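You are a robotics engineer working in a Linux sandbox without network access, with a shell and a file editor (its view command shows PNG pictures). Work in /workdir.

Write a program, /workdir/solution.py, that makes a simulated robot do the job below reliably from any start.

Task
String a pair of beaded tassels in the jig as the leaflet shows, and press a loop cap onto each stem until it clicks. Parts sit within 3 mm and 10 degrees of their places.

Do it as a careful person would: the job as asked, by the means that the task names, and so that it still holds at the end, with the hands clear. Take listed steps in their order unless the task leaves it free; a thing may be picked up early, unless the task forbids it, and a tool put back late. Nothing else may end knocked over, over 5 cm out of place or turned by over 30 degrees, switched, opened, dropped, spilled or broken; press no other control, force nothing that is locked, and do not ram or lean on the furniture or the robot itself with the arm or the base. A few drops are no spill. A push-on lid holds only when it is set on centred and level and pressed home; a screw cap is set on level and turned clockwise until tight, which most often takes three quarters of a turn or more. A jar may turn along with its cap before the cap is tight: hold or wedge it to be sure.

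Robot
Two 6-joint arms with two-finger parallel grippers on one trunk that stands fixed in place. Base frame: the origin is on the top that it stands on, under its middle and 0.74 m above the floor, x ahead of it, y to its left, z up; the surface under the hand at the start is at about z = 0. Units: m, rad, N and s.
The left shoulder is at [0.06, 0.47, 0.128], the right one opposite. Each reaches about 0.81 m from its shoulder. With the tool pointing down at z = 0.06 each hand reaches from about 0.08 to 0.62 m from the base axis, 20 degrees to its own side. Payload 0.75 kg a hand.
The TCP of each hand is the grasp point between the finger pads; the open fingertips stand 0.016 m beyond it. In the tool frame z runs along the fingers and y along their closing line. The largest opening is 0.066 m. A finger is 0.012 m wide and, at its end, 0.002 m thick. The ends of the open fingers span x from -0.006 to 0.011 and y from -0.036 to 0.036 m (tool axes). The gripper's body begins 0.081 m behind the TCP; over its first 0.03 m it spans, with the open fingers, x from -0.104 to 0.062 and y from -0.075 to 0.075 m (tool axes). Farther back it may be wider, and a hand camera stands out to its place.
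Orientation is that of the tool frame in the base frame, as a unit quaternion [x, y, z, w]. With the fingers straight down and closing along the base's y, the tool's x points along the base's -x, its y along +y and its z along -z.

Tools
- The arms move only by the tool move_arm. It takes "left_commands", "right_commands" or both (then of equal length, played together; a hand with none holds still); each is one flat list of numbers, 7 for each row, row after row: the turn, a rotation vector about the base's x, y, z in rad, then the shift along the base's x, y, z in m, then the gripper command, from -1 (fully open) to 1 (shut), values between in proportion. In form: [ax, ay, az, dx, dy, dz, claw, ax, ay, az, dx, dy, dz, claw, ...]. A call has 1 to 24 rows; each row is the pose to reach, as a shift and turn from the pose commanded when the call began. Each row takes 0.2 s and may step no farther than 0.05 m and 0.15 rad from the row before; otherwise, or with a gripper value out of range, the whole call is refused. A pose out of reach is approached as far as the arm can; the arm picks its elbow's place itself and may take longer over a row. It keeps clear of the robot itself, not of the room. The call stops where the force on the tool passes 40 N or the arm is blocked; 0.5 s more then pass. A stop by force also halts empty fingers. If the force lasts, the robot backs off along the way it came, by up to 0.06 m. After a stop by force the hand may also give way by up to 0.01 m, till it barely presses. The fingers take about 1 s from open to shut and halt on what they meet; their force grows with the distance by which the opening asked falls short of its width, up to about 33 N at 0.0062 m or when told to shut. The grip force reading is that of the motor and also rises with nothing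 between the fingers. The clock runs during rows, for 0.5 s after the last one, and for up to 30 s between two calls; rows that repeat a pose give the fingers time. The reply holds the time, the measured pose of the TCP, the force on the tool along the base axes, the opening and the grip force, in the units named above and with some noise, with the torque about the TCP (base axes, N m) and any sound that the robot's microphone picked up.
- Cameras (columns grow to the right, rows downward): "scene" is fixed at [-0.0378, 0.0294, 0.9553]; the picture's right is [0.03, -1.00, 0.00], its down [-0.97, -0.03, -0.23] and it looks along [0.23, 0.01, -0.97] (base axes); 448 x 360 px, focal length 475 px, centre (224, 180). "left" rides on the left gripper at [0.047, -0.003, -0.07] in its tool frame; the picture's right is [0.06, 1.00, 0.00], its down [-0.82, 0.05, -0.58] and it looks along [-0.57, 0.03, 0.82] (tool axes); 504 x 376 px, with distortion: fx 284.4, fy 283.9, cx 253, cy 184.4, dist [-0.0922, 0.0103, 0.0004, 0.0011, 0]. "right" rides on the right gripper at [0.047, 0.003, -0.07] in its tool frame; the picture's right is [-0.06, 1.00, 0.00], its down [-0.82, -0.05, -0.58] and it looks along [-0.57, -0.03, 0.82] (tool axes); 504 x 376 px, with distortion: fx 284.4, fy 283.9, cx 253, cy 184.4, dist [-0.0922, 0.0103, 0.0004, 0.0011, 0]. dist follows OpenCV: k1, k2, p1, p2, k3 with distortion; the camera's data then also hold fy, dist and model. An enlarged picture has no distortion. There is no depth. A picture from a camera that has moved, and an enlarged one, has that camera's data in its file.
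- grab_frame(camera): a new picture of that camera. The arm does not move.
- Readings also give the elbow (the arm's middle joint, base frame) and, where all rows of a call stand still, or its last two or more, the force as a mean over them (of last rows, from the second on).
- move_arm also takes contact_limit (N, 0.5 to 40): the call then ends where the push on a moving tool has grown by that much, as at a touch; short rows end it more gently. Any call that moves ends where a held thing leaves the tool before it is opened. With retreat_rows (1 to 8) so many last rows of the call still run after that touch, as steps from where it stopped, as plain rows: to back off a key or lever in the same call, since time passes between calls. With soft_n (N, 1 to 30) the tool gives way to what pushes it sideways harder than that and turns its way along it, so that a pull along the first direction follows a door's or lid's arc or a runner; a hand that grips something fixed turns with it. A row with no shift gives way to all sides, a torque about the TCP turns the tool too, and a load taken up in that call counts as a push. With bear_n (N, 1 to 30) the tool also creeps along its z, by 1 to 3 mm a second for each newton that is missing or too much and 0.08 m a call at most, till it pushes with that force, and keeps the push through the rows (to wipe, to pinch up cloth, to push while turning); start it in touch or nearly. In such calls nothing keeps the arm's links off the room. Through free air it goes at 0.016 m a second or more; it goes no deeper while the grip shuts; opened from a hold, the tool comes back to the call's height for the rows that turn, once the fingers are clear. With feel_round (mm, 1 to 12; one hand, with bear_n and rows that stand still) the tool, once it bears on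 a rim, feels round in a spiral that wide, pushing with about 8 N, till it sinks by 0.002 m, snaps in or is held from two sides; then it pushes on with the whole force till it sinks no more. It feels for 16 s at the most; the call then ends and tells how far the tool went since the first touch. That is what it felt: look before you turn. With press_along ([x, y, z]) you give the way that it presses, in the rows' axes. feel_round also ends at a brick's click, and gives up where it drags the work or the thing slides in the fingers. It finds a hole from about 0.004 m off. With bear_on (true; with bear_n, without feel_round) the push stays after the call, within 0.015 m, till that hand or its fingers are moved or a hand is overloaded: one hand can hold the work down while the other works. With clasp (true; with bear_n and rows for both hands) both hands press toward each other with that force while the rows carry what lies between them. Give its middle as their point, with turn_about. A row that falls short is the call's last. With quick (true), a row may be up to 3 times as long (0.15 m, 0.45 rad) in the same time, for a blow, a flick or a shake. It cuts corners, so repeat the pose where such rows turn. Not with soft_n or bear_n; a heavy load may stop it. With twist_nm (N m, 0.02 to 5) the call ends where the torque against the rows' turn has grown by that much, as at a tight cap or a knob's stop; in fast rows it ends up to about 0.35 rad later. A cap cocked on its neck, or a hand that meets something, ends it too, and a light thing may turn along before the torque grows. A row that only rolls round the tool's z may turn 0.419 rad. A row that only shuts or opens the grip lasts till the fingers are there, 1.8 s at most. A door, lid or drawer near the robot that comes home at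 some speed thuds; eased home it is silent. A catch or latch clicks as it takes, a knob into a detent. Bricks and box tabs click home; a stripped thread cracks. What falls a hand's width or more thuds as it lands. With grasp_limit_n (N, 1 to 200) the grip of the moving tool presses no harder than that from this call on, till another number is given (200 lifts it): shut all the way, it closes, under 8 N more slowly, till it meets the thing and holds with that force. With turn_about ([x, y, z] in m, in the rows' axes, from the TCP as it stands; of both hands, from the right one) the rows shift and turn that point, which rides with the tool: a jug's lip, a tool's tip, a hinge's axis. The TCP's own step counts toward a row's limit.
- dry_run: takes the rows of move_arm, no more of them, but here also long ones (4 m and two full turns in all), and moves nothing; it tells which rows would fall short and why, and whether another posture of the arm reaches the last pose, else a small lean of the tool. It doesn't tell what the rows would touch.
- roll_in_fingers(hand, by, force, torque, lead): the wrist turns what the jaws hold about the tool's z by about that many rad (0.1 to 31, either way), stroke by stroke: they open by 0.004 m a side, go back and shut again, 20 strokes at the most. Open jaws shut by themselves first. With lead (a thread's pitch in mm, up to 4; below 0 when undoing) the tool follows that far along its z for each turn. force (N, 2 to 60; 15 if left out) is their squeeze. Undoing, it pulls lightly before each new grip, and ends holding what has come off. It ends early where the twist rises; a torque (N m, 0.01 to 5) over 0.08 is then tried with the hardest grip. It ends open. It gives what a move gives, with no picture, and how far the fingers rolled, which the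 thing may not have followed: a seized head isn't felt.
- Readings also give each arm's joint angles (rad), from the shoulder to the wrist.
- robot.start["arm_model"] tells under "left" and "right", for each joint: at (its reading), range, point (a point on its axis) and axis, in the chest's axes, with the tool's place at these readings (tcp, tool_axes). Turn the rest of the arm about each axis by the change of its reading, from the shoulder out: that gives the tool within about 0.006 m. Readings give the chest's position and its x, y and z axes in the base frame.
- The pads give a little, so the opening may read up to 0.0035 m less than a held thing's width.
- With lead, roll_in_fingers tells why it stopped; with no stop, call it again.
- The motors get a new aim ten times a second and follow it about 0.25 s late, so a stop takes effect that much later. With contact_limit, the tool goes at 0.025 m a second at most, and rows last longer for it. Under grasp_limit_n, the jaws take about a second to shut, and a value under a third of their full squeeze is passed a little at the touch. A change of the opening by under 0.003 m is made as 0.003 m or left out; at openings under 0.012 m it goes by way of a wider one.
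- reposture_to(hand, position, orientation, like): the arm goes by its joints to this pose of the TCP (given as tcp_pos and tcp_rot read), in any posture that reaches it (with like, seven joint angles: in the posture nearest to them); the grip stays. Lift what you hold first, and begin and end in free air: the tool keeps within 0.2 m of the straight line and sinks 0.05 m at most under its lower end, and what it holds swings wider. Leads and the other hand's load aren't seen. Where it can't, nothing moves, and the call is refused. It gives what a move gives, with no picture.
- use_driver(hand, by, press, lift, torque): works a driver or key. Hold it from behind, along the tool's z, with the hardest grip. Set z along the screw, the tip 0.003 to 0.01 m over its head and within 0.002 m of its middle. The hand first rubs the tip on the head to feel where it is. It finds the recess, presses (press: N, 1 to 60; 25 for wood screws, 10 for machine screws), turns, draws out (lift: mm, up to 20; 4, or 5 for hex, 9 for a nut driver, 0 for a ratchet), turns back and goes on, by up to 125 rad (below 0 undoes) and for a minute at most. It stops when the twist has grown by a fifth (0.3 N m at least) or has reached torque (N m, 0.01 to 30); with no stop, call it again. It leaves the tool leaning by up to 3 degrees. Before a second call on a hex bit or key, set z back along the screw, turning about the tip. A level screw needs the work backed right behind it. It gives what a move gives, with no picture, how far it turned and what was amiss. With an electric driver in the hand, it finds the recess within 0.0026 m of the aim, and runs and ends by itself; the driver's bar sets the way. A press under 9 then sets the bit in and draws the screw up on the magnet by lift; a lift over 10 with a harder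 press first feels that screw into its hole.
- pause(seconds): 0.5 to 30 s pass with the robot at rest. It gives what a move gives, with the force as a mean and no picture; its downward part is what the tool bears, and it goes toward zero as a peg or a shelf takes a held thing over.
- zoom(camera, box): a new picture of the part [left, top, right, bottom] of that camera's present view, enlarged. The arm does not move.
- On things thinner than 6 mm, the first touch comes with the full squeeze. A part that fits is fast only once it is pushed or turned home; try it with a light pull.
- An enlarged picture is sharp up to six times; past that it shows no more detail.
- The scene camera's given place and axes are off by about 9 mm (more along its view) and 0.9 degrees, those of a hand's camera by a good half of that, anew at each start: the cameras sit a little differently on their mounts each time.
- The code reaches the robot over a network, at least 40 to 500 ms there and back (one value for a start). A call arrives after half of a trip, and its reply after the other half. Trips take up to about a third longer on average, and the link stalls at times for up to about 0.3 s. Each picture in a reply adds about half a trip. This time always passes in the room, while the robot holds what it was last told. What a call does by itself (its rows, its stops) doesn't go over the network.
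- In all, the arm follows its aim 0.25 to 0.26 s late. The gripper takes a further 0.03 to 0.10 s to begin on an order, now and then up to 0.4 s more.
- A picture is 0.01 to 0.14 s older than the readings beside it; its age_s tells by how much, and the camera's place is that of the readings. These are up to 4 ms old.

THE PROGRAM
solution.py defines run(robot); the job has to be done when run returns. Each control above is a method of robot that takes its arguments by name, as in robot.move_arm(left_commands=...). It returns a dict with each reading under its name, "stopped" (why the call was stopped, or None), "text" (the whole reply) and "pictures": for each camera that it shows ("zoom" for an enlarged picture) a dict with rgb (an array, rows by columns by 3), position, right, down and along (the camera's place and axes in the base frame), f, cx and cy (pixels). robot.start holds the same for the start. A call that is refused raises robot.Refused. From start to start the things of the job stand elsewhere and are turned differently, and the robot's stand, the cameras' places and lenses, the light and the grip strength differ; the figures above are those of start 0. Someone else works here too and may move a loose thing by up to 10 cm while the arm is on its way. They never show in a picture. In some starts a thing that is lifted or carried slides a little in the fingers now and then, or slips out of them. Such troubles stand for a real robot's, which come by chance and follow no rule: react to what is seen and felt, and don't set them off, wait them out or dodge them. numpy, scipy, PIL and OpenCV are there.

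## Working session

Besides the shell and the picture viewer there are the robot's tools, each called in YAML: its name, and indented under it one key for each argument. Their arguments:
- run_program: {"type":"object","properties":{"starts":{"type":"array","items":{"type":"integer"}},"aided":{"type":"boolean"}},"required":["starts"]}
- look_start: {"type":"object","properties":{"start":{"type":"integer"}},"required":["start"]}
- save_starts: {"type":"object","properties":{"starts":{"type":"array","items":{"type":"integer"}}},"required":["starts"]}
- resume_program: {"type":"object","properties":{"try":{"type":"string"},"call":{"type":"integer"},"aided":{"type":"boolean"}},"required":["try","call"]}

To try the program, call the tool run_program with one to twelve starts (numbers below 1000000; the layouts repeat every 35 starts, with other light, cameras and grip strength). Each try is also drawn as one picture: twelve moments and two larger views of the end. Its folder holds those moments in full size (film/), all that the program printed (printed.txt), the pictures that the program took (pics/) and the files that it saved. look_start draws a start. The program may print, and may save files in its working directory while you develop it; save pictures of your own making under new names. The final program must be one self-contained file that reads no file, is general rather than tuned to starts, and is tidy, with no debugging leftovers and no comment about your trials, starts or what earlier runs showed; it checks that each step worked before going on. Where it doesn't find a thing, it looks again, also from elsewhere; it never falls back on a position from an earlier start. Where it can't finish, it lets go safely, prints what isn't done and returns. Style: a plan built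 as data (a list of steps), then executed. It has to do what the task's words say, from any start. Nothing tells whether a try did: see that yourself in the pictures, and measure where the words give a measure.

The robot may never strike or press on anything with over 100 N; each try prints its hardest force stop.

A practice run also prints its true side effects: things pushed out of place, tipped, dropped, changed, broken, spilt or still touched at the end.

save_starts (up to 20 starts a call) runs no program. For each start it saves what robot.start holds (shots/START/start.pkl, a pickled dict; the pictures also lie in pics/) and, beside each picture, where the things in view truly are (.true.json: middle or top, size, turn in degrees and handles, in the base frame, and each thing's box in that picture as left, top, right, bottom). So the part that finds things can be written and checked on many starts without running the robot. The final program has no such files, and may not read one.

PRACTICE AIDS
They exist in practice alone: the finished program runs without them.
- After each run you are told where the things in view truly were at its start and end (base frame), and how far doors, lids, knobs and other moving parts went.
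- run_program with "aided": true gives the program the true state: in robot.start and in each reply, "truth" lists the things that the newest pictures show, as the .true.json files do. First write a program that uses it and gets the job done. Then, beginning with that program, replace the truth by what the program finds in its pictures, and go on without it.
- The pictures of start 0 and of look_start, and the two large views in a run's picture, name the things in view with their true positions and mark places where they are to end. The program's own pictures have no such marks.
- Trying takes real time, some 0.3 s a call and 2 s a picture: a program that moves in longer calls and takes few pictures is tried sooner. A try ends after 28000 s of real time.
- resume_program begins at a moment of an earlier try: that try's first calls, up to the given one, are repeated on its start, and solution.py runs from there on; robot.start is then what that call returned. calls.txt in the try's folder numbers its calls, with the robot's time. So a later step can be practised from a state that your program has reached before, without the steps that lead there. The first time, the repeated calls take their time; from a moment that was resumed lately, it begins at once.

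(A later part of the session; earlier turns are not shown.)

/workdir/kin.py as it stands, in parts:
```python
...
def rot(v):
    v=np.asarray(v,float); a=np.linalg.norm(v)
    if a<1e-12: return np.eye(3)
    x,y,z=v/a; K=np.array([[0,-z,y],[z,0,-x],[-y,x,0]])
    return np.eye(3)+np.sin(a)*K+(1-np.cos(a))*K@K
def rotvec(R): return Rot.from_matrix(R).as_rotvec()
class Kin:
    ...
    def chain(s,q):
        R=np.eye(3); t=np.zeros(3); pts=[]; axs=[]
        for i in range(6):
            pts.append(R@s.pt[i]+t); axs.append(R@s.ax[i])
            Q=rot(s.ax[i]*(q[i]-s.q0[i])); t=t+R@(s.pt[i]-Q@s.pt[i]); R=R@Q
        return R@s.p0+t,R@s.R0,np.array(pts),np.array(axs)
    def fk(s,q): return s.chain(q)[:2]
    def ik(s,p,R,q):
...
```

```bash
cd /workdir; cat > sfm.py <<'E'
import pickle,sys,cv2,numpy as np
from kin import *
from scipy.optimize import least_squares
from scipy.sparse import lil_matrix
np.set_printoptions(precision=1,suppress=True,linewidth=200)
run=sys.argv[1]
st,L=pickle.load(open(run+'/log.pkl','rb'))
pics=[e for e in L if e[0]=='pic']
truth={}
for e in L:
    for t in ((e[6] if e[0]=='pic' else e[4].get('truth')) or []): truth[(t['name'],tuple(t['centre']))]=t
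anch=[(n,np.array(c)) for n,c in truth if n in('pink silk ball','blue silk ball','green drum bead','red drum bead')]
masks={}
for h in('left','right'):
    g=np.array([e[3]['rgb'].max(2) for e in pics if e[1]==h]); masks[h]=cv2.erode((np.percentile(g,80,axis=0)>110).astype(np.uint8),np.ones((9,9)))
def norm(P,uv):
    K=np.array([[P['f'],0,P['cx']],[0,P['fy'],P['cy']],[0,0,1]]); return cv2.undistortPoints(np.array(uv,np.float64).reshape(-1,1,2)+0.5,K,P['dist']).reshape(-1,2)
sift=cv2.SIFT_create(contrastThreshold=0.02); F=[]; cams=[]; blobs=[]
for i,e in enumerate(pics):
    P=e[3]; k,d=sift.detectAndCompute(cv2.cvtColor(P['rgb'],cv2.COLOR_RGB2GRAY),masks[e[1]])
    d=np.sqrt(d/d.sum(1,keepdims=True))
    F.append((norm(P,[np.array(x.pt)-0.25 for x in k]),d)); C=Rot.from_matrix(np.c_[P['right'],P['down'],P['along']]).as_matrix(); cams.append((C,P['position']))
    hsv=cv2.cvtColor(P['rgb'],cv2.COLOR_RGB2HSV).astype(int); H,S,V=hsv.transpose(2,0,1)
    M={'blue silk ball':(H>100)&(H<120)&(S>110)&(V>50),'pink silk ball':(H>158)&(H<176)&(S>90)&(V>60),'green drum bead':(H>60)&(H<90)&(S>70)&(V>30)}
    for j,(n,c) in enumerate(anch):
        if n not in M: continue
        x=(c-P['position'])@C
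        if x[2]<0.05: continue
        r=284*(0.0125 if 'ball' in n else 0.0105)/x[2]
        m=cv2.morphologyEx(M[n].astype(np.uint8),cv2.MORPH_CLOSE,np.ones((5,5)))
        for ct in cv2.findContours(m,0,1)[0]:
            hull=cv2.convexHull(ct); mo=cv2.moments(hull)
            if not 0.65<mo['m00']/(np.pi*r*r)<1.5: continue
            uv=np.array([mo['m10'],mo['m01']])/mo['m00']; xy=norm(P,[uv])[0]
            p=ct.reshape(-1,2)
            if masks[e[1]][p[:,1],p[:,0]].min()==0 or p.min()<2 or p[:,0].max()>501 or p[:,1].max()>373: continue
            if np.linalg.norm(xy-x[:2]/x[2])<0.14: blobs.append((i,j,xy))
print('blobs',len(blobs))
par={}
def find(a):
    while par.setdefault(a,a)!=a: a=par[a]
    return a
for i in range(len(F)):
    for j in range(i):
        if cams[i][0][:,2]@cams[j][0][:,2]<0.6: continue
        D=F[i][1]@F[j][1].T; b=D.argmax(1); s=np.sort(D,1)
        ok=np.where((2-2*s[:,-1]<0.6*(2-2*s[:,-2]))&(D.argmax(0)[b]==np.arange(len(b))))[0]
        ra=np.c_[F[i][0][ok],np.ones(len(ok))]@cams[i][0].T; rb=np.c_[F[j][0][b[ok]],np.ones(len(ok))]@cams[j][0].T
        t=cams[i][1]-cams[j][1]; n=np.cross(t,ra); n/=np.linalg.norm(n,axis=1)[:,None]
        ok=ok[np.abs((n*rb).sum(1))<0.2]
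        if len(ok)<14: continue
        E,inl=cv2.findEssentialMat(F[i][0][ok],F[j][0][b[ok]],np.eye(3),cv2.RANSAC,0.999,0.8/284)
        if inl is None or inl.sum()<14: continue
        for k in ok[inl.ravel()>0]: par[find((i,k))]=find((j,b[k]))
tr={}
for a in list(par): tr.setdefault(find(a),[]).append(a)
X=[];obs=[]
for t in tr.values():
    if len(t)<3 or len({i for i,k in t})<len(t): continue
    A=np.zeros((3,3));B=np.zeros(3)
    for i,k in t:
        d=cams[i][0]@np.r_[F[i][0][k],1]; d/=np.linalg.norm(d); Q=np.eye(3)-np.outer(d,d); A+=Q;B+=Q@cams[i][1]
    x=np.linalg.solve(A+1e-9*np.eye(3),B)
    if not(-0.1<x[0]<0.7 and abs(x[1])<0.7 and -0.08<x[2]<0.3): continue
    if min(((x-cams[i][1])@cams[i][0])[2] for i,k in t)<0.08: continue
    obs+=[(i,len(X),*F[i][0][k]) for i,k in t]; X.append(x)
nX=len(X); obs+=[(i,nX+j,*xy) for i,j,xy in blobs]; X+=[c for n,c in anch]
X=np.array(X); obs=np.array(obs); ci=obs[:,0].astype(int); pi=obs[:,1].astype(int); N=len(cams)
print(nX,len(obs))
R=np.array([c[0] for c in cams]); T=np.array([c[1] for c in cams]); R0=R.copy(); T0=T.copy(); X0=X.copy()
import scipy.sparse as sp, scipy.sparse.linalg as sl
def skew(v):
    K=np.zeros((len(v),3,3)); K[:,0,1]=-v[:,2];K[:,0,2]=v[:,1];K[:,1,2]=-v[:,0]; return K-K.transpose(0,2,1)
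for it,sc in enumerate([20]*4+[6]*4+[2]*5+[0.7]*8):
    d=X[pi]-T[ci]; x=np.einsum('nij,ni->nj',R[ci],d); r=(x[:,:2]/x[:,2:]-obs[:,2:])*284
    Jp=np.zeros((len(x),2,3)); Jp[:,0,0]=Jp[:,1,1]=284/x[:,2]; Jp[:,:,2]=-284*x[:,:2]/x[:,2:]**2
    JX=Jp@R[ci].transpose(0,2,1); Jc=np.concatenate([JX@skew(d),-JX],2)
    e=np.linalg.norm(r,axis=1); w=1/np.sqrt(1+(e/sc)**2)/0.5*(x[:,2]>0.03)
    rows=np.arange(2*len(x)).reshape(-1,2,1)
    Jm=sp.coo_matrix(((np.concatenate([Jc,JX],2)*w[:,None,None]).ravel(),(np.broadcast_to(rows,(len(x),2,9)).ravel(),np.broadcast_to(np.c_[ci[:,None]*6+np.arange(6),6*N+pi[:,None]*3+np.arange(3)][:,None],(len(x),2,9)).ravel())),shape=(2*len(x),6*N+X.size)).tocsr()
    pw=np.r_[np.tile([1/.1]*3+[1/.02]*3,N),np.full(3*nX,1/.3),np.full(X.size-3*nX,1/.0005)]
    pr=np.r_[np.c_[Rot.from_matrix(R@R0.transpose(0,2,1)).as_rotvec(),T-T0].ravel(),(X-X0).ravel()]
    s=-sl.spsolve((Jm.T@Jm+sp.diags(pw**2)).tocsc(),Jm.T@(r*w[:,None]).ravel()+pw**2*pr)
    c=s[:6*N].reshape(N,6); R=Rot.from_rotvec(c[:,:3]).as_matrix()@R; T=T+c[:,3:]; X=X+s[6*N:].reshape(-1,3)
print('median err',np.median(e),'blob',np.median(e[pi>=nX]))
cnt=np.bincount(ci[e<1],minlength=N)
pickle.dump((st,[(e[1],e[4],R0[i],T0[i],R[i],T[i],cnt[i]) for i,e in enumerate(pics)]),open(run+'/sfm.pkl','wb'))
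E
time python3 sfm.py runs/006_start0; python3 sfm.py runs/006_start8
cat > an.py <<'E'
import pickle,sys,numpy as np
from kin import *
np.set_printoptions(precision=1,suppress=True,linewidth=200)
st,D=pickle.load(open(sys.argv[1]+'/sfm.pkl','rb'))
for h,r,R0,T0,R,T,n in D[::3]:
    if n<25: continue
    Rt=Rot.from_quat(r[h+'_tcp_rot']).as_matrix(); p=np.array(r[h+'_tcp_pos']); dR=R@R0.T; pt=T+dR@(p-T0)
    print(h[0],n,'rot base',np.degrees(rotvec(dR)),'tool',np.degrees(rotvec(dR))@Rt,'tcp base',(pt-p)*1e3,'tool',(pt-p)@Rt*1e3,np.array(r[h+'_joint angles'])[J])
E
python3 an.py runs/006_start0
```

```text
blobs 71
1721 10164
median err 0.3515583654806966 blob 0.21608422144298117
blobs 64
1671 10407
median err 0.3760281388574394 blob 0.2342957622853568
l 85 rot base [ 0.2 -0.5  2. ] tool [ 0.2  0.4 -2. ] tcp base [-1.   2.1  3.9] tool [ 2.1 -2.  -3.5] [ 1.1  0.2  1.3 -0.2  1.8 -1.1]
l 82 rot base [0.7 0.4 1.4] tool [ 0.2  0.4 -1.6] tcp base [1.7 4.8 2.6] tool [ 4.2  0.1 -3.9] [ 1.   0.5  0.8  0.3  1.7 -0.7]
l 101 rot base [0.3 0.6 1.6] tool [-0.1  0.1 -1.8] tcp base [1.2 4.3 3.2] tool [ 2.7 -0.4 -4.8] [ 0.9  0.1  1.5  0.4  1.3 -1.2]
l 143 rot base [-0.1  0.4  2. ] tool [-0.1  0.4 -2. ] tcp base [-2.5  5.8  1.9] tool [ 5.5 -0.8 -3.5] [ 1.  -0.4  1.9 -0.1  1.3 -0.4]
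l 95 rot base [0.2 0.6 1.9] tool [-0.1  0.4 -2. ] tcp base [-2.6  6.   1.4] tool [ 5.9  0.9 -3. ] [ 1.  -0.5  2.1  0.   1.3 -0.1]
l 123 rot base [0.3 0.6 2. ] tool [-0.3  0.8 -1.9] tcp base [-6.6  4.5  2.6] tool [ 6.9  3.9 -2.8] [ 1.1 -0.6  2.  -0.1  1.7  0.9]
l 74 rot base [ 0.4 -0.   1.7] tool [-0.1 -0.1 -1.8] tcp base [1.1 3.1 3.1] tool [ 2.8 -0.9 -3.4] [ 0.7  0.1  1.5  0.2  1.7 -1.2]
l 92 rot base [0.3 0.2 1.7] tool [-0.1  0.1 -1.7] tcp base [0.1 3.4 3.3] tool [ 2.1 -1.6 -3.9] [ 0.8  0.1  1.4  0.2  1.6 -1.3]
l 98 rot base [0.1 1.  2. ] tool [-0.5  0.8 -2. ] tcp base [-6.8  4.5  3.2] tool [ 5.1  5.8 -4.3] [ 1.1 -0.5  2.  -0.1  1.5  1.4]
l 122 rot base [0.5 0.7 1.7] tool [ 0.1  0.4 -1.8] tcp base [0.7 5.2 2.2] tool [ 4.2  0.3 -3.8] [ 1.   0.   1.5  0.2  1.4 -0.7]
l 144 rot base [0.9 0.2 1.6] tool [ 0.1  0.5 -1.8] tcp base [-2.5  4.   4.9] tool [ 6.1  1.  -2.8] [ 0.8 -0.1  1.6  0.2  2.   0.1]
l 40 rot base [ 0.4 -0.4  2. ] tool [ 0.1  0.4 -2. ] tcp base [-1.1  1.3  3.6] tool [ 1.7 -1.6 -3.2] [ 0.9 -0.3  1.9 -0.1  1.7 -0.9]
l 86 rot base [0.2 0.6 1.7] tool [-0.1  0.1 -1.8] tcp base [1.2 2.8 3.6] tool [ 1.4 -0.2 -4.5] [ 0.8 -0.   1.6  0.4  1.3 -1.4]
l 108 rot base [0.8 0.3 1.9] tool [-0.   0.8 -1.9] tcp base [-0.8  5.7  3.5] tool [ 5.5  2.1 -3.1] [1.2 0.  1.5 0.  1.7 0.2]
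r 81 rot base [ 0.5  1.9 -2.5] tool [-2.8  1.   1.2] tcp base [-4.9  2.5 -1.7] tool [0.3 5.6 1.4] [ 0.9 -0.1  1.7 -0.1  2.   0. ]
r 171 rot base [ 1.   2.7 -2. ] tool [-1.9 -1.2  2.7] tcp base [-6.  -0.6  3.2] tool [-0.8  6.  -3.3] [ 1.   0.   1.5  0.2  1.4 -0.7]
r 172 rot base [ 0.6  2.8 -2. ] tool [-2.8  0.6  2. ] tcp base [-4.5  1.5  1.9] tool [ 1.1  4.9 -1. ] [ 1.  -0.2  1.7  0.2  1.6  0. ]
r 137 rot base [ 1.   1.6 -2.2] tool [-2.  -1.6  1.3] tcp base [-8.2  0.  -1.3] tool [-2.3  7.7  1.9] [ 0.9 -0.1  1.6 -0.2  2.  -0.9]
r 58 rot base [ 0.7  2.9 -1.6] tool [-0.1  3.1  1.3] tcp base [ 1.  -2.8  3. ] tool [-0.9 -2.7 -3.1] [1.  0.3 1.2 0.3 1.9 1.5]
r 160 rot base [ 1.   2.6 -2.4] tool [-1.6 -1.4  3. ] tcp base [-6.6 -1.8  1.5] tool [-1.   6.4 -2.6] [ 1.   0.   1.5  0.   1.3 -0.9]
r 108 rot base [ 0.6  1.3 -2.8] tool [-2.4 -1.3  1.4] tcp base [-8.4  0.4 -2.3] tool [-3.5  7.6  2.5] [ 1.  -0.1  1.8 -0.2  2.  -0.8]
r 95 rot base [ 1.8  2.  -1.9] tool [-0.  -2.5  2.1] tcp base [-8.3  0.3  2.6] tool [-5.8  6.2 -2. ] [ 0.7 -0.2  1.7  0.2  1.6 -1.5]
r 145 rot base [ 0.3  3.  -2.5] tool [-2.1  0.   3.3] tcp base [-3.8 -2.9  0.3] tool [ 2.3  3.8 -1.8] [ 1.3  0.2  1.4 -0.   1.2 -0.4]
r 102 rot base [ 0.5  1.4 -2.6] tool [-2.4 -1.2  1.4] tcp base [-7.5 -1.5 -2.4] tool [-2.2  7.1  2.9] [ 1.1  0.1  1.5 -0.3  2.  -0.8]
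r 48 rot base [ 0.7  4.  -2. ] tool [1.2 3.8 2.1] tcp base [ 4.1 -4.2  3.5] tool [-5.5 -1.7 -3.8] [1.2 0.3 1.1 0.  1.7 1.7]
r 58 rot base [ 0.6  2.6 -1.8] tool [-1.4  2.7  1.1] tcp base [-0.7 -0.8  1.7] tool [ 1.3 -0.9 -1.2] [1.  0.1 1.4 0.2 2.  1. ]
r 88 rot base [ 0.2  2.4 -2.5] tool [-2.4  1.8  1.7] tcp base [-3.9  1.4 -0.4] tool [1.8 3.7 0.6] [1.1 0.  1.6 0.  1.9 0.4]
real	0m58.065s
user	1m28.286s
sys	0m1.393s
```

```bash
cd /workdir; cat > an2.py <<'E'
import pickle,sys,numpy as np
from kin import *
from scipy.optimize import least_squares
np.set_printoptions(precision=2,suppress=True,linewidth=220)
def grav(K,q):
    p,R,pts,ax=K.chain(q); ms=[(1,0.8,(pts[1]+pts[2])/2),(2,0.35,pts[2]*0.6+pts[4]*0.4),(3,0.4,pts[2]*0.2+pts[4]*0.8),(4,0.15,pts[4]*0.8+p*0.2),(5,0.7,p+R@[-0.012,0,-0.09])]
    return np.array([sum(np.cross(c-pts[j],[0,0,-9.81*m])@ax[j] for l,m,c in ms if l>=j) for j in range(6)])
for run in sys.argv[1:]:
  st,D=pickle.load(open(run+'/sfm.pkl','rb')); _,L=pickle.load(open(run+'/log.pkl','rb'))
  cmd={}
  for e in L:
      if e[0]=='move': cmd[e[4]['clock']]=e
  for hand in('left','right'):
    K=Kin(st,hand); rows=[]
    for h,r,R0,T0,R,T,n in D:
        if h!=hand or n<50: continue
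        Rt=Rot.from_quat(r[h+'_tcp_rot']).as_matrix(); p=np.array(r[h+'_tcp_pos']); q=K.ik(p,Rt,np.array(r[h+'_joint angles'])[J])
        e=cmd[r['clock']]; qc=K.ik(e[2],e[3],q)
        rows.append((q,grav(K,q),np.sign(qc-q),Rt.T@R0,Rt.T@(T0-p),R,T))
    def res(x,use):
        out=[]; x=x*use
        for q,g,sg,Rm,tm,R,T in rows:
            p,Rt=K.fk(q+x[:6]+x[6:12]*g+x[12:18]*sg+x[30:36]*np.tanh(g/0.1)+x[36:42]*(q-[1,0,1.5,0,1.6,0]))
            Rc=rot(x[24:27])@Rt@rot(x[18:21])@Rm; Tc=rot(x[24:27])@(p+Rt@(tm+x[21:24]*0.1)-[.06,.47*(1 if hand=='left' else -1),0])+[.06,.47*(1 if hand=='left' else -1),0]+x[27:30]*0.1
            dR=R@Rc.T; tcp=Tc+Rc@[0,0,0.084]; tcpt=T+R@[0,0,0.084]
            out+=[*(rotvec(dR)/0.002),*((tcpt-tcp)/0.0005)]
        return np.r_[out,x/0.03]
    for name,idx in(('mount',[*range(18,24)]),('off',[*range(6),*range(18,24)]),('off+sag',[*range(12),*range(18,24)]),('+bl',[*range(24)]),('+gbl',[*range(12),*range(18,24),*range(30,36)]),('+base',[*range(12),*range(18,30)]),('+gain',[*range(12),*range(18,24),*range(36,42)]),('all',range(42))):
        use=np.zeros(42); use[list(idx)]=1
        s=least_squares(res,np.zeros(42),args=(use,),loss='soft_l1',max_nfev=15); r=s.fun[:-42].reshape(-1,6)
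        print(run[-2:],hand,len(rows),name,'rot',np.degrees(np.median(abs(r[:,:3]),0)*1.48*0.002),'mm',np.median(abs(r[:,3:]),0)*1.48*0.5)
        if name in('all',):
            for k,n in enumerate(['off','sag','bl','mount','base','gbl','gain']): print('     ',n,np.degrees(s.x[6*k:6*k+6]) if n not in('mount','base') else np.r_[np.degrees(s.x[6*k:6*k+3]),s.x[6*k+3:6*k+6]*100])
E
time python3 an2.py runs/006_start0 runs/006_start8
```

```text
t0 left 38 mount rot [0.3  0.22 0.15] mm [2.09 1.37 0.74]
t0 left 38 off rot [0.14 0.15 0.12] mm [1.13 0.42 0.65]
t0 left 38 off+sag rot [0.1  0.15 0.11] mm [1.06 0.5  0.54]
t0 left 38 +bl rot [0.12 0.15 0.11] mm [0.9  0.51 0.51]
t0 left 38 +gbl rot [0.11 0.14 0.1 ] mm [1.06 0.49 0.54]
t0 left 38 +base rot [0.06 0.1  0.07] mm [0.44 0.32 0.32]
t0 left 38 +gain rot [0.11 0.13 0.08] mm [0.96 0.46 0.48]
t0 left 38 all rot [0.06 0.1  0.07] mm [0.49 0.38 0.36]
      off [-0.23 -0.22 -0.15  0.74  0.58  0.52]
      sag [-0.   -0.02  0.15  0.13  0.08 -0.01]
      bl [ 0.03 -0.03 -0.02  0.05  0.    0.04]
      mount [-0.32  0.27 -0.97  1.86  1.52 -2.01]
      base [ 0.2  -0.32  0.23  0.07 -0.22 -0.18]
      gbl [ 0.   -0.22 -0.15  0.01  0.04 -0.08]
      gain [ 0.14  0.32 -0.01 -0.    0.08  0.05]
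t0 right 36 mount rot [1.22 0.58 0.49] mm [1.56 2.34 2.38]
t0 right 36 off rot [0.13 0.08 0.21] mm [0.86 0.77 0.47]
t0 right 36 off+sag rot [0.18 0.05 0.17] mm [0.85 0.64 0.42]
t0 right 36 +bl rot [0.14 0.11 0.11] mm [0.86 0.6  0.43]
t0 right 36 +gbl rot [0.2  0.09 0.19] mm [1.23 0.62 0.52]
t0 right 36 +base rot [0.05 0.04 0.03] mm [0.28 0.28 0.2 ]
t0 right 36 +gain rot [0.17 0.08 0.16] mm [0.36 0.56 0.33]
t0 right 36 all rot [0.05 0.05 0.03] mm [0.24 0.21 0.22]
      off [-0.45 -0.12  0.11  3.06  0.62  1.19]
      sag [-0.    0.06 -0.11 -0.39 -0.38 -0.  ]
      bl [-0.01  0.01 -0.01 -0.02 -0.62 -0.01]
      mount [ 0.09  0.49  0.38 -3.36  2.69 -1.88]
      base [ 0.49 -0.7  -0.45  4.31 -0.7  -7.14]
      gbl [ 0.   -0.12  0.11 -0.04  0.   -0.03]
      gain [-0.06 -0.46 -0.21 -0.31 -0.29  0.  ]
t8 left 36 mount rot [0.73 1.51 0.2 ] mm [5.08 3.32 1.34]
t8 left 36 off rot [0.14 0.14 0.09] mm [0.84 0.58 1.07]
t8 left 36 off+sag rot [0.12 0.13 0.08] mm [0.75 0.62 1.28]
t8 left 36 +bl rot [0.11 0.14 0.09] mm [0.71 0.36 1.14]
t8 left 36 +gbl rot [0.13 0.14 0.08] mm [0.97 0.71 1.07]
t8 left 36 +base rot [0.32 0.39 0.4 ] mm [1.74 2.52 1.79]
t8 left 36 +gain rot [0.15 0.1  0.1 ] mm [0.75 0.67 1.27]
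t8 left 36 all rot [0.24 0.19 0.35] mm [1.74 1.73 1.77]
      off [ 0.04 -0.04 -0.04 -1.25  1.12 -3.  ]
      sag [ 0.    0.03  0.1  -0.05  0.   -0.02]
      bl [-0.24 -0.01 -0.05 -0.21 -0.04  0.38]
      mount [-0.48 -0.12  2.27 -0.22  2.7  -0.44]
      base [-0.09  0.34 -0.04  1.25  0.32  0.49]
      gbl [ 0.   -0.04 -0.04 -0.09  0.1  -0.16]
      gain [-0.28 -0.02  0.06 -0.06  0.16 -0.15]
t8 right 40 mount rot [0.79 1.81 0.61] mm [4.02 2.95 2.67]
t8 right 40 off rot [0.1  0.37 0.06] mm [1.39 1.07 1.38]
t8 right 40 off+sag rot [0.18 0.36 0.19] mm [1.48 1.9  1.8 ]
t8 right 40 +bl rot [0.12 0.43 0.2 ] mm [1.86 2.25 2.03]
t8 right 40 +gbl rot [0.14 0.28 0.04] mm [0.68 0.99 0.73]
t8 right 40 +base rot [0.22 0.16 0.07] mm [0.79 0.5  1.33]
t8 right 40 +gain rot [0.25 0.24 0.18] mm [1.02 1.51 1.08]
t8 right 40 all rot [0.2  0.14 0.06] mm [1.31 0.7  0.8 ]
      off [-0.25 -0.1   0.92  2.31 -1.31 -0.35]
      sag [ 0.   -0.   -0.27 -0.08 -0.44 -0.01]
      bl [-0.03 -0.02 -0.04 -0.12  1.31 -0.04]
      mount [ 0.11 -0.1  -0.4  -7.81 -0.37  5.56]
      base [-0.03 -0.91 -0.25 -3.7  -1.47 -2.09]
      gbl [-0.   -0.1   0.92 -0.03  0.1  -0.1 ]
      gain [-0.02  0.1  -0.08 -0.28 -0.06 -0.01]
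real	1m50.019s
user	2m20.833s
sys	0m0.120s
```

```bash
cd /workdir; cat > an2.py <<'E'
import pickle,sys,numpy as np
from kin import *
np.set_printoptions(precision=2,suppress=True,linewidth=220)
def grav(K,q):
    p,R,pts,ax=K.chain(q); ms=[(1,0.8,(pts[1]+pts[2])/2),(2,0.35,pts[2]*0.6+pts[4]*0.4),(3,0.4,pts[2]*0.2+pts[4]*0.8),(4,0.15,pts[4]*0.8+p*0.2),(5,0.7,p+R@[-0.012,0,-0.09])]
    return np.array([sum(np.cross(c-pts[j],[0,0,-9.81*m])@ax[j] for l,m,c in ms if l>=j) for j in range(6)])
for run in sys.argv[1:]:
  st,D=pickle.load(open(run+'/sfm.pkl','rb')); _,L=pickle.load(open(run+'/log.pkl','rb'))
  cmd={e[4]['clock']:e for e in L if e[0]=='move'}
  for hand in('left','right'):
    K=Kin(st,hand); rows=[]
    for h,r,R0,T0,R,T,n in D:
        if h!=hand or n<50: continue
        Rt=Rot.from_quat(r[h+'_tcp_rot']).as_matrix(); p=np.array(r[h+'_tcp_pos']); q=K.ik(p,Rt,np.array(r[h+'_joint angles'])[J])
        e=cmd[r['clock']]; qc=K.ik(e[2],e[3],q)
        rows.append((q,grav(K,q),np.sign(qc-q),Rt.T@R0,Rt.T@(T0-p),R,T))
    sh=np.array([.06,.47*(1 if hand=='left' else -1),0])
    def res(x):
        out=[]
        for q,g,sg,Rm,tm,R,T in rows:
            p,Rt=K.fk(q+x[:6]+x[6:12]*g+x[12:18]*sg+x[30:36]*np.tanh(g/0.03)+x[36:42]*(q-[1,0,1.5,0,1.6,0]))
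            Rc=rot(x[24:27])@Rt@rot(x[18:21])@Rm; Tc=rot(x[24:27])@(p+Rt@(tm+x[21:24]*0.1)-sh)+sh+x[27:30]*0.1
            dR=R@Rc.T; tcp=Tc+Rc@[0,0,0.2]; tcpt=T+R@[0,0,0.2]
            out+=[*(rotvec(dR)/0.002),*((tcpt-tcp)/0.0004)]
        return np.array(out)
    r0=res(np.zeros(42)); Jm=np.array([(res(np.eye(42)[k]*1e-4)-r0)/1e-4 for k in range(42)]).T
    B=[*range(6),*range(18,30)]
    for name,idx in(('off+mount',[*range(6),*range(18,24)]),('+base',B),('+sag',B+[*range(6,12)]),('+bl',B+[*range(12,18)]),('+gbl',B+[*range(30,36)]),('+gain',B+[*range(36,42)]),('all',[*range(42)])):
        x=np.zeros(42); r=r0
        for it in range(12):
            w=1/(1+(r/(50 if it<2 else 2))**2); A=Jm[:,idx]
            x[idx]-=np.linalg.solve(A.T@(A*w[:,None])+np.eye(len(idx))/0.03**2,A.T@(w*r)+x[idx]/0.03**2); r=res(x) if it%3==0 else r0*0+rr+Jm@(x-xx)
            if it%3==0: rr=r; xx=x.copy()
        r=r.reshape(-1,6)
        print(run[-2:],hand,name,'rot',np.degrees(np.median(abs(r[:,:3]),0)*1.48*0.002),'mm',np.median(abs(r[:,3:]),0)*1.48*0.4,'rms',np.degrees(r[:,:3].std()*0.002).round(2),(r[:,3:].std()*0.4).round(2))
        if name in('all',):
            for k,n in enumerate(['off','sag','bl','mount','base','gbl','gain']): print('     ',n,np.degrees(x[6*k:6*k+6]) if n not in('mount','base') else np.r_[np.degrees(x[6*k:6*k+3]),x[6*k+3:6*k+6]*100])
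E
time python3 an2.py runs/006_start0 runs/006_start8
```

```text
t0 left off+mount rot [0.12 0.2  0.11] mm [0.73 0.46 0.62] rms 0.14 0.59
t0 left +base rot [0.08 0.11 0.06] mm [0.35 0.23 0.27] rms 0.11 0.36
t0 left +sag rot [0.06 0.11 0.06] mm [0.34 0.25 0.28] rms 0.1 0.37
t0 left +bl rot [0.07 0.11 0.05] mm [0.27 0.2  0.29] rms 0.1 0.34
t0 left +gbl rot [0.08 0.11 0.06] mm [0.37 0.25 0.27] rms 0.11 0.36
t0 left +gain rot [0.06 0.1  0.04] mm [0.32 0.18 0.26] rms 0.1 0.36
t0 left all rot [0.06 0.1  0.05] mm [0.34 0.19 0.27] rms 0.09 0.34
      off [-0.22 -0.31 -0.09  0.75  0.74  0.42]
      sag [ 0.   -0.    0.09 -0.21 -0.2  -0.  ]
      bl [ 0.02 -0.03 -0.01  0.01  0.    0.02]
      mount [-0.3   0.32 -1.11  2.13  1.58 -3.93]
      base [ 0.26 -0.36  0.22  0.4  -0.36 -3.07]
      gbl [ 0.   -0.31 -0.09  0.02 -0.    0.02]
      gain [ 0.12  0.09 -0.12 -0.05 -0.13  0.04]
t0 right off+mount rot [0.14 0.08 0.2 ] mm [0.81 0.7  0.43] rms 0.16 0.7
t0 right +base rot [0.05 0.04 0.03] mm [0.18 0.23 0.19] rms 0.06 0.25
t0 right +sag rot [0.05 0.04 0.02] mm [0.19 0.23 0.2 ] rms 0.06 0.24
t0 right +bl rot [0.05 0.03 0.03] mm [0.2  0.24 0.18] rms 0.06 0.24
t0 right +gbl rot [0.05 0.03 0.03] mm [0.23 0.21 0.18] rms 0.06 0.25
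t0 right +gain rot [0.06 0.04 0.03] mm [0.2  0.18 0.16] rms 0.06 0.23
t0 right all rot [0.05 0.04 0.03] mm [0.19 0.2  0.2 ] rms 0.06 0.21
      off [-0.46 -0.04  0.14  3.05  0.58  1.17]
      sag [ 0.    0.02 -0.12 -0.42 -0.29 -0.01]
      bl [-0.01  0.   -0.01 -0.01 -0.58 -0.01]
      mount [ 0.09  0.47  0.39 -3.35  2.71 -1.64]
      base [ 0.44 -0.65 -0.46  4.07 -0.89 -6.38]
      gbl [ 0.   -0.04  0.14 -0.01 -0.   -0.02]
      gain [-0.06 -0.26 -0.21 -0.25 -0.28 -0.01]
t8 left off+mount rot [0.15 0.15 0.09] mm [0.45 0.8  1.12] rms 0.12 0.79
t8 left +base rot [0.06 0.12 0.06] mm [0.21 0.24 0.32] rms 0.09 0.32
t8 left +sag rot [0.07 0.13 0.06] mm [0.23 0.28 0.26] rms 0.09 0.31
t8 left +bl rot [0.06 0.12 0.06] mm [0.22 0.24 0.29] rms 0.09 0.32
t8 left +gbl rot [0.06 0.12 0.07] mm [0.23 0.23 0.31] rms 0.09 0.32
t8 left +gain rot [0.05 0.1  0.05] mm [0.24 0.25 0.28] rms 0.09 0.3
t8 left all rot [0.05 0.12 0.05] mm [0.19 0.23 0.25] rms 0.09 0.28
      off [-0.09 -0.06 -0.17 -0.06  1.59 -3.22]
      sag [0.   0.04 0.16 0.51 0.29 0.  ]
      bl [ 0.   -0.01 -0.01  0.01  0.    0.01]
      mount [-0.24 -0.26  1.67 -0.16  4.86 -1.09]
      base [ 0.22 -0.85  0.08  6.59  0.99 -2.44]
      gbl [ 0.   -0.06 -0.17  0.01 -0.    0.07]
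      gain [ 0.07 -0.01  0.18  0.44  0.35 -0.03]
t8 right off+mount rot [0.14 0.38 0.05] mm [1.36 1.08 1.37] rms 0.21 1.25
t8 right +base rot [0.06 0.11 0.04] mm [0.29 0.18 0.33] rms 0.09 0.31
t8 right +sag rot [0.05 0.1  0.04] mm [0.27 0.19 0.35] rms 0.08 0.31
t8 right +bl rot [0.06 0.11 0.04] mm [0.29 0.17 0.27] rms 0.09 0.3
t8 right +gbl rot [0.05 0.1  0.04] mm [0.29 0.19 0.35] rms 0.08 0.32
t8 right +gain rot [0.06 0.11 0.04] mm [0.28 0.2  0.37] rms 0.08 0.3
t8 right all rot [0.05 0.11 0.04] mm [0.27 0.17 0.29] rms 0.09 0.29
      off [-0.25 -0.04 -0.01  1.95 -1.35 -0.35]
      sag [ 0.    0.01 -0.02 -0.37  0.06 -0.  ]
      bl [ 0.01  0.01 -0.02 -0.    1.35 -0.01]
      mount [ 0.07 -0.09 -0.4  -6.29 -0.19  6.8 ]
      base [-0.32 -0.19 -0.24 -8.39 -3.35 -0.5 ]
      gbl [ 0.   -0.04 -0.01  0.    0.01 -0.03]
      gain [ 0.   -0.01  0.13 -0.21  0.15 -0.02]
real	0m3.404s
user	0m3.424s
sys	0m0.101s
```

```bash
mkdir -p /workdir/src; cd /workdir; cat > src/a_base.py <<'E'
"""Strings a pair of beaded tassels in the jig and presses a loop cap onto each stem."""
import itertools
from collections import namedtuple

import cv2
import numpy as np
from scipy import ndimage
from scipy.spatial.transform import Rotation

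MM = 0.001
DEG = np.pi / 180
UP = np.array([0.0, 0.0, 1.0])
HANDS = ("left", "right")


class Trouble(Exception):
    """A step did not go as it should."""


# ---------------------------------------------------------------- geometry

def unit(v):
    v = np.asarray(v, float)
    return v / np.maximum(np.linalg.norm(v, axis=-1, keepdims=True), 1e-12)


def norm(v):
    return np.linalg.norm(v, axis=-1)


def turn(vector):
    """Rotation matrix of a rotation vector."""
    return cv2.Rodrigues(np.asarray(vector, float))[0]


def turn_of(matrix):
    """Rotation vector of a rotation matrix."""
    return Rotation.from_matrix(matrix).as_rotvec()


def angle_between(a, b):
    return np.arccos(np.clip(unit(a) @ unit(b), -1, 1))


def across(axis):
    """Two unit vectors square to an axis and to each other."""
    u = unit(np.cross(axis, [1.0, 0, 0] if abs(axis[0]) < 0.8 else [0, 1.0, 0]))
    return u, np.cross(axis, u)


def heading(angle):
    return np.array([np.cos(angle), np.sin(angle), 0.0])


def tool_axes(yaw, pitch=0.0, roll=0.0):
    """Fingers down, camera looking toward yaw; a positive pitch lifts the camera's side."""
    return turn(UP * yaw) @ turn([0, pitch, 0]) @ turn([roll, 0, 0]) @ np.diag([-1.0, 1, -1])


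def meeting_point(origins, directions):
    """The point nearest to a bundle of rays."""
    off = np.eye(3) - directions[:, :, None] * directions[:, None, :]
    return np.linalg.solve(off.sum(0) + 1e-9 * np.eye(3), np.einsum("nij,nj->i", off, origins))
E
cat > src/b_kin.py <<'E'


# ---------------------------------------------------------------- arm model

JOINTS = [0, 1, 3, 4, 5, 6]
# Errors of an arm's readings: joint zeros, base turn and shift, camera turn and shift, wrist sag.
ERROR_SPREAD = np.array([0.01, 0.01, 0.01, 0.04, 0.04, 0.04] + [0.008] * 3 + [0.005] * 3
                        + [0.007] * 3 + [0.004] * 3 + [0.004] * 2)


class Kinematics:
    """One arm: where its motors say it is, and where that truly is."""

    def __init__(self, start, hand):
        model = start["arm_model"][hand]
        chest, chest_axes = np.array(start["chest position"]), np.array(start["chest axes"]).T
        self.at = np.array(model["at"])[JOINTS]
        self.limits = np.array(model["range"])[JOINTS]
        self.points = np.array(model["point"])[JOINTS] @ chest_axes.T + chest
        self.axes = unit(np.array(model["axis"])[JOINTS] @ chest_axes.T)
        self.tcp = chest_axes @ model["tcp"] + chest
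        self.tool = Rotation.from_matrix(chest_axes @ np.array(model["tool_axes"]).T).as_matrix()
        self.shoulder = self.points[1]
        position, axes = camera_pose(start["pictures"][hand])
        self.mount = self.tool.T @ (position - self.tcp), self.tool.T @ axes
        self.errors = np.zeros(len(ERROR_SPREAD))

    def chain(self, q):
        """TCP, tool axes, and a point on and the direction of each joint's axis."""
        rotation, shift = np.eye(3), np.zeros(3)
        points, axes = np.empty((6, 3)), np.empty((6, 3))
        for i in range(6):
            points[i], axes[i] = rotation @ self.points[i] + shift, rotation @ self.axes[i]
            rotation = rotation @ turn(self.axes[i] * (q[i] - self.at[i]))
            shift = points[i] - rotation @ self.points[i]
        return rotation @ self.tcp + shift, rotation @ self.tool, points, axes

    def wrist_load(self, q):
        """How much of the hand's weight the forearm roll and the wrist pitch bear, -1 to 1."""
        _, tool, _, axes = self.chain(q)
        return axes[3:5] @ [-tool[1, 2], tool[0, 2], 0]

    def true_chain(self, q):
        actual = q + self.errors[:6]
        actual[3:5] += self.errors[18:20] * self.wrist_load(q)
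        tcp, tool, points, axes = self.chain(actual)
        lean = turn(self.errors[6:9])
        shift = self.shoulder + self.errors[9:12] - lean @ self.shoulder
        return lean @ tcp + shift, lean @ tool, points @ lean.T + shift, axes @ lean.T

    def solve(self, position, axes, seed, true=True):
        """Joint readings near seed that put the tool at a pose; None where there are none."""
        q = np.array(seed, float)
        for _ in range(40):
            tcp, tool, points, joints = self.true_chain(q) if true else self.chain(q)
            error = np.r_[position - tcp, 0.2 * turn_of(axes @ tool.T)]
            if norm(error) < 2e-5:
                return q
            jacobian = np.vstack([np.cross(joints, tcp - points).T, 0.2 * joints.T])
            step = np.linalg.solve(jacobian.T @ jacobian + 1e-6 * np.eye(6), jacobian.T @ error)
            q += step * min(1.0, 0.4 / np.abs(step).max())
        return None

    def camera_in_tool(self):
        return self.mount[0] + self.errors[15:18], turn(self.errors[12:15]) @ self.mount[1]

    def camera(self, q):
        tcp, tool = self.true_chain(q)[:2]
        position, axes = self.camera_in_tool()
        return tcp + tool @ position, tool @ axes

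    def camera_twists(self, q):
        """Turn and shift of the camera for a unit of each error."""
        _, tool, points, axes = self.true_chain(q)
        position, none, each = self.camera(q)[0], np.zeros((3, 3)), np.eye(3)
        by_joint = np.c_[axes, np.cross(axes, position - points)]
        return np.vstack([by_joint, np.c_[each, np.cross(each, position - self.shoulder)],
                          np.c_[none, each], np.c_[tool.T, none], np.c_[none, tool.T],
                          by_joint[3:5] * self.wrist_load(q)[:, None]])


def camera_pose(picture):
    axes = np.c_[picture["right"], picture["down"], picture["along"]]
    return np.array(picture["position"], float), Rotation.from_matrix(axes).as_matrix()


class View:
    """A picture of a hand's camera, free of distortion, with the camera's true pose."""

    def __init__(self, picture, kinematics, seed, opening):
        self.kinematics, self.opening = kinematics, opening
        self.rgb, self.f = np.ascontiguousarray(picture["rgb"]), float(picture["f"])
        self.centre = np.array([picture["cx"], picture["cy"]]) - 0.5
        self.size = np.array(self.rgb.shape[1::-1])
        if picture.get("dist") is not None:
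            plain = np.array([[self.f, 0, self.centre[0]], [0, self.f, self.centre[1]], [0, 0, 1]])
            lens = plain.copy()
            lens[1, 1] = picture.get("fy", self.f)
            maps = cv2.initUndistortRectifyMap(lens, np.array(picture["dist"], float), None, plain,
                                               self.rgb.shape[1::-1], cv2.CV_32FC1)
            self.rgb = cv2.remap(self.rgb, *maps, cv2.INTER_CUBIC, borderMode=cv2.BORDER_REPLICATE)
        position, axes = camera_pose(picture)
        tool = axes @ kinematics.mount[1].T
        q = kinematics.solve(position - tool @ kinematics.mount[0], tool, seed, true=False)
        self.q = np.array(seed) if q is None else q
        self.place()

    def place(self):
        self.position, self.axes = self.kinematics.camera(self.q)
        self.tcp, self.tool = self.kinematics.true_chain(self.q)[:2]

    def depth(self, points):
        return (points - self.position) @ self.axes[:, 2]

    def pixels(self, points):
        local = (points - self.position) @ self.axes
        return self.centre + self.f * local[..., :2] / np.maximum(local[..., 2:], 1e-3)

    def rays(self, pixels):
        flat = (np.asarray(pixels, float) - self.centre) / self.f
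        return unit(np.concatenate([flat, np.ones_like(flat[..., :1])], -1) @ self.axes.T)

    def at_height(self, pixels, z):
        rays = self.rays(pixels)
        return self.position + rays * (z - self.position[2]) / np.minimum(rays[..., 2:], -1e-3)

    def shift_rates(self, points):
        """Pixels that each point moves for a unit of shift along x, y and z."""
        local = (points - self.position) @ self.axes
        rates = self.axes.T[:2] - local[:, :2, None] / local[:, 2:, None] * self.axes[:, 2]
        return rates * self.f / local[:, 2:, None]
E
cat > src/c_cal.py <<'E'


# ---------------------------------------------------------------- calibration

def picture_features(view):
    grey = cv2.cvtColor(view.rgb, cv2.COLOR_RGB2GRAY)
    clear = (~finger_mask(view, 5 * MM)).astype(np.uint8)
    sift = cv2.SIFT_create(700, contrastThreshold=0.015, enable_precise_upscale=True)
    keys, codes = sift.detectAndCompute(grey, clear)
    if len(keys) < 2:
        return np.zeros((0, 2)), np.zeros((0, 128), np.float32)
    return np.array([key.pt for key in keys]), np.sqrt(codes / codes.sum(1, keepdims=True))


def matched_features(views):
    """Rows of: first view, its feature, second view, its feature. Also each view's features."""
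    features = [picture_features(view) for view in views]
    matches = []
    for i, j in itertools.combinations(range(len(views)), 2):
        likeness = features[i][1] @ features[j][1].T
        if min(likeness.shape) < 2:
            continue
        best, top = likeness.argmax(1), np.partition(likeness, -2, axis=1)
        mutual = likeness.argmax(0)[best] == np.arange(len(best))
        matches += [(i, k, j, best[k])
                    for k in np.flatnonzero(mutual & (1 - top[:, -1] < 0.6 * (1 - top[:, -2])))]
    return np.array(matches), [spots for spots, _ in features]


def feature_tracks(matches, spots):
    """Joins matches into tracks; gives the track, the view and the pixel of each sighting."""
    group = {}
    for i, a, j, b in matches:
        joined = group.get((i, a), {(i, a)}) | group.get((j, b), {(j, b)})
        if len({view for view, _ in joined}) == len(joined):
            group.update(dict.fromkeys(joined, joined))
    tracks = {id(members): members for members in group.values()}.values()
    rows = np.array([(n, i, *spots[i][k]) for n, track in enumerate(tracks) for i, k in track])
    return rows[:, 0].astype(int), rows[:, 1].astype(int), rows[:, 2:]


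def sum_by(index, values, count):
    total = np.zeros((count,) + values.shape[1:])
    np.add.at(total, index, values)
    return total


def adjust(arms, views, track, seen_in, pixel, tolerance, fingertips):
    """One step of bundle adjustment over the errors of both arms.

    Returns the points and the misfit of each sighting in pixels, both before the step."""
    count, size = track.max() + 1, len(ERROR_SPREAD)
    members = [np.flatnonzero(seen_in == i) for i in range(len(views))]
    rays, origins = np.zeros((len(track), 3)), np.zeros((len(track), 3))
    for view, rows in zip(views, members):
        rays[rows], origins[rows] = view.rays(pixel[rows]), view.position
    off = np.eye(3) - rays[:, :, None] * rays[:, None, :]
    points = np.linalg.solve(sum_by(track, off, count) + 1e-9 * np.eye(3),
                             sum_by(track, off @ origins[..., None], count))[..., 0]
    misfit, by_point = np.zeros((len(track), 2)), np.zeros((len(track), 2, 3))
    by_error = np.zeros((len(track), 2, 2 * size))
    for view, rows in zip(views, members):
        seen = points[track[rows]]
        ahead = (view.depth(seen) > 0.1) & (view.depth(seen) < 1.0)
        misfit[rows] = np.where(ahead[:, None], view.pixels(seen) - pixel[rows], 1e3)
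        by_point[rows] = view.shift_rates(seen) * ahead[:, None, None]
        twists = view.kinematics.camera_twists(view.q)
        motion = np.cross(twists[:, :3], (seen - view.position)[:, None]) + twists[:, 3:]
        first = arms.index(view.kinematics) * size
        by_error[rows, :, first:first + size] = -by_point[rows] @ motion.transpose(0, 2, 1)
    worst = np.zeros(count)
    np.maximum.at(worst, track, norm(misfit))
    weight = (1 / (1 + (worst[track] / tolerance) ** 2) / max(0.5, tolerance / 2))[:, None, None]
    by_point, by_error = by_point * weight, by_error * weight
    weighted, transposed = misfit[..., None] * weight, by_point.transpose(0, 2, 1)
    loose = np.linalg.inv(sum_by(track, transposed @ by_point, count) + np.eye(3))
    by_error -= by_point @ (loose @ sum_by(track, transposed @ by_error, count))[track]
    rows, values = [by_error.reshape(-1, 2 * size)], [weighted.ravel()]
    for n, arm in enumerate(arms):
        block = np.eye(2 * size)[n * size:(n + 1) * size]
        rows.append(block / ERROR_SPREAD[:, None])
        values.append(arm.errors / ERROR_SPREAD)
    for view, in_tool, found in fingertips:
        tip = (view.tcp + view.tool @ in_tool)[None]
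        twists = view.kinematics.camera_twists(view.q)[12:18]
        motion = np.cross(twists[:, :3], tip - view.position) + twists[:, 3:]
        first, sure = arms.index(view.kinematics) * size + 12, 4 * 284 / view.f
        rows.append(np.zeros((2, 2 * size)))
        rows[-1][:, first:first + 6] = -sure * view.shift_rates(tip)[0] @ motion.T
        values.append(sure * (view.pixels(tip)[0] - found))
    rows, values = np.vstack(rows), np.concatenate(values)
    step = np.linalg.solve(rows.T @ rows, -rows.T @ values)
    for n, arm in enumerate(arms):
        arm.errors += step[n * size:(n + 1) * size]
    for view in {*views, *(view for view, _, _ in fingertips)}:
        view.place()
    return points, norm(misfit)


def calibrate(arms, views, fingertips=()):
    """Finds the errors of the arms' readings from features that several views share.

    Returns the features' places and how many sightings of each arm agree with the result."""
    matches, spots = matched_features(views)
    track, seen_in = np.repeat(np.arange(len(matches)), 2), matches[:, [0, 2]].ravel()
    pixel = np.array([spots[i][k] for i, k in matches.reshape(-1, 2)])
    for tolerance in (20, 12, 8, 5, 3, 2, 1.5, 1):
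        _, misfit = adjust(arms, views, track, seen_in, pixel, tolerance, fingertips)
    track, seen_in, pixel = feature_tracks(matches[misfit.reshape(-1, 2).max(1) < 1.5], spots)
    for tolerance in (2, 1, 0.8, 0.8, 0.8):
        points, misfit = adjust(arms, views, track, seen_in, pixel, tolerance, fingertips)
    good = misfit < 1
    agreeing = [sum(good[seen_in == i].sum() for i, view in enumerate(views) if view.kinematics is arm)
                for arm in arms]
    return points[np.bincount(track, good) >= 3], agreeing
E
cat > load.py <<'E'
import glob,sys,types
def load(extra=''):
    m=types.ModuleType('sol'); sys.modules['sol']=m
    for f in sorted(glob.glob('/workdir/src/*.py')): exec(compile(open(f).read(),f,'exec'),m.__dict__)
    exec(extra,m.__dict__); return m
E
cat > t_cal.py <<'E'
import pickle,sys,time
from load import load
S=load(); from sol import *
np.set_printoptions(precision=2,suppress=True,linewidth=220)
run=sys.argv[1]; n=run.split('start')[1]
st=pickle.load(open(f'shots/{n}/start.pkl','rb')); _,L=pickle.load(open(run+'/log.pkl','rb'))
pics=[e for e in L if e[0]=='pic']
def mk(K,e): return View(e[3],K[e[1]],np.array(e[4][e[1]+'_joint angles'])[JOINTS],0.066)
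K={h:Kinematics(st,h) for h in HANDS}; V=[mk(K,e) for e in pics]
M={h:cv2.dilate((np.percentile([v.rgb.max(2) for v in V if v.kinematics is K[h]],80,axis=0)<110).astype(np.uint8),np.ones((13,13)))>0 for h in HANDS}
S.finger_mask=lambda v,m: M['left' if v.kinematics.shoulder[1]>0 else 'right']
t=time.time(); P,ag=calibrate(list(K.values()),V); print(time.time()-t,len(P),ag)
for h in HANDS: e=K[h].errors; print(h,np.degrees(e[:9]),e[9:12]*1e3,np.degrees(e[12:15]),e[15:18]*1e3,np.degrees(e[18:]))
pickle.dump((P,{h:K[h].errors for h in K}),open(run+'/cal.pkl','wb'))
for s in range(4):
    K2={h:Kinematics(st,h) for h in HANDS}; V2=[mk(K2,e) for e in pics[s::4]]
    t=time.time(); P2,ag=calibrate(list(K2.values()),V2); t=time.time()-t
    a=np.array([v.position+v.axes[:,2]*d for v in V for d in (0.1,0.3)]); b=np.array([v.position+v.axes[:,2]*d for v in [mk(K2,e) for e in pics] for d in (0.1,0.3)])
    R=Rotation.align_vectors(a-a.mean(0),b-b.mean(0))[0]; r=norm(R.apply(b-b.mean(0))-(a-a.mean(0)))*1e3
    print('%.1fs'%t,len(P2),ag,'rms',r[0::2].mean().round(2),r[1::2].mean().round(2),'max',r.max().round(2),'mount xy',[(K2[h].errors-K[h].errors)[15:18]*1e3 for h in HANDS])
E
python3 t_cal.py runs/006_start0; python3 t_cal.py runs/006_start8
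```

```text
21.434282064437866 1811 [np.int64(7246), np.int64(7205)]
left [-0.21 -0.16 -0.06  0.78  0.7   1.52 -0.09  0.13  0.13] [-1.58  1.79 -0.35] [-0.19  0.28 -0.07] [ 2.33  3.11 -4.1 ] [-0.03 -0.05]
right [-0.55  0.16 -0.34  3.1   1.14  1.54  0.15 -0.13 -0.35] [ 1.58 -1.79  0.4 ] [0.09 0.44 0.03] [-3.18  2.32 -0.91] [-0.03 -0.03]
2.0s 337 [np.int64(1432), np.int64(1329)] rms 1.15 1.09 max 2.3 mount xy [array([-0.23,  0.04,  0.51]), array([0.1 , 0.23, 0.02])]
2.2s 329 [np.int64(1329), np.int64(1376)] rms 0.24 0.24 max 0.7 mount xy [array([0.33, 0.29, 0.12]), array([ 0.05,  0.13, -0.27])]
2.2s 307 [np.int64(1334), np.int64(1230)] rms 0.39 0.32 max 0.67 mount xy [array([ 0.09, -0.29,  0.67]), array([ 0.15, -0.4 ,  0.06])]
2.2s 292 [np.int64(1309), np.int64(1355)] rms 0.64 0.58 max 1.34 mount xy [array([0.26, 0.14, 0.35]), array([ 0.16,  0.02, -0.56])]
17.51376700401306 1631 [np.int64(5865), np.int64(7484)]
left [-0.37  0.38  0.23 -0.08  1.61 -4.7   0.11 -0.36  0.24] [2.03 1.57 0.28] [-0.19 -0.27  0.11] [ 0.3   3.89 -1.62] [-0.02 -0.06]
right [ 0.07 -0.16 -0.11  2.01 -2.59 -0.69 -0.14  0.36  0.04] [-2.03 -1.59 -0.23] [ 0.1  -0.09 -0.03] [-6.5   0.15  7.18] [ 0.07 -0.03]
2.0s 343 [np.int64(1404), np.int64(1418)] rms 0.36 0.33 max 0.81 mount xy [array([-0.18, -0.12, -0.12]), array([-0.08,  0.37, -0.31])]
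1.7s 323 [np.int64(1151), np.int64(1278)] rms 0.57 0.49 max 1.38 mount xy [array([-0.17, -0.23, -0.07]), array([ 0.06, -0.27, -0.45])]
1.6s 255 [np.int64(1035), np.int64(1054)] rms 0.31 0.31 max 0.61 mount xy [array([-0.17, -0.12,  0.21]), array([ 0.29, -0.29, -0.7 ])]
1.6s 327 [np.int64(1149), np.int64(1343)] rms 0.3 0.33 max 0.76 mount xy [array([-0.17, -0.17,  0.26]), array([ 0.05, -0.45, -0.86])]
```

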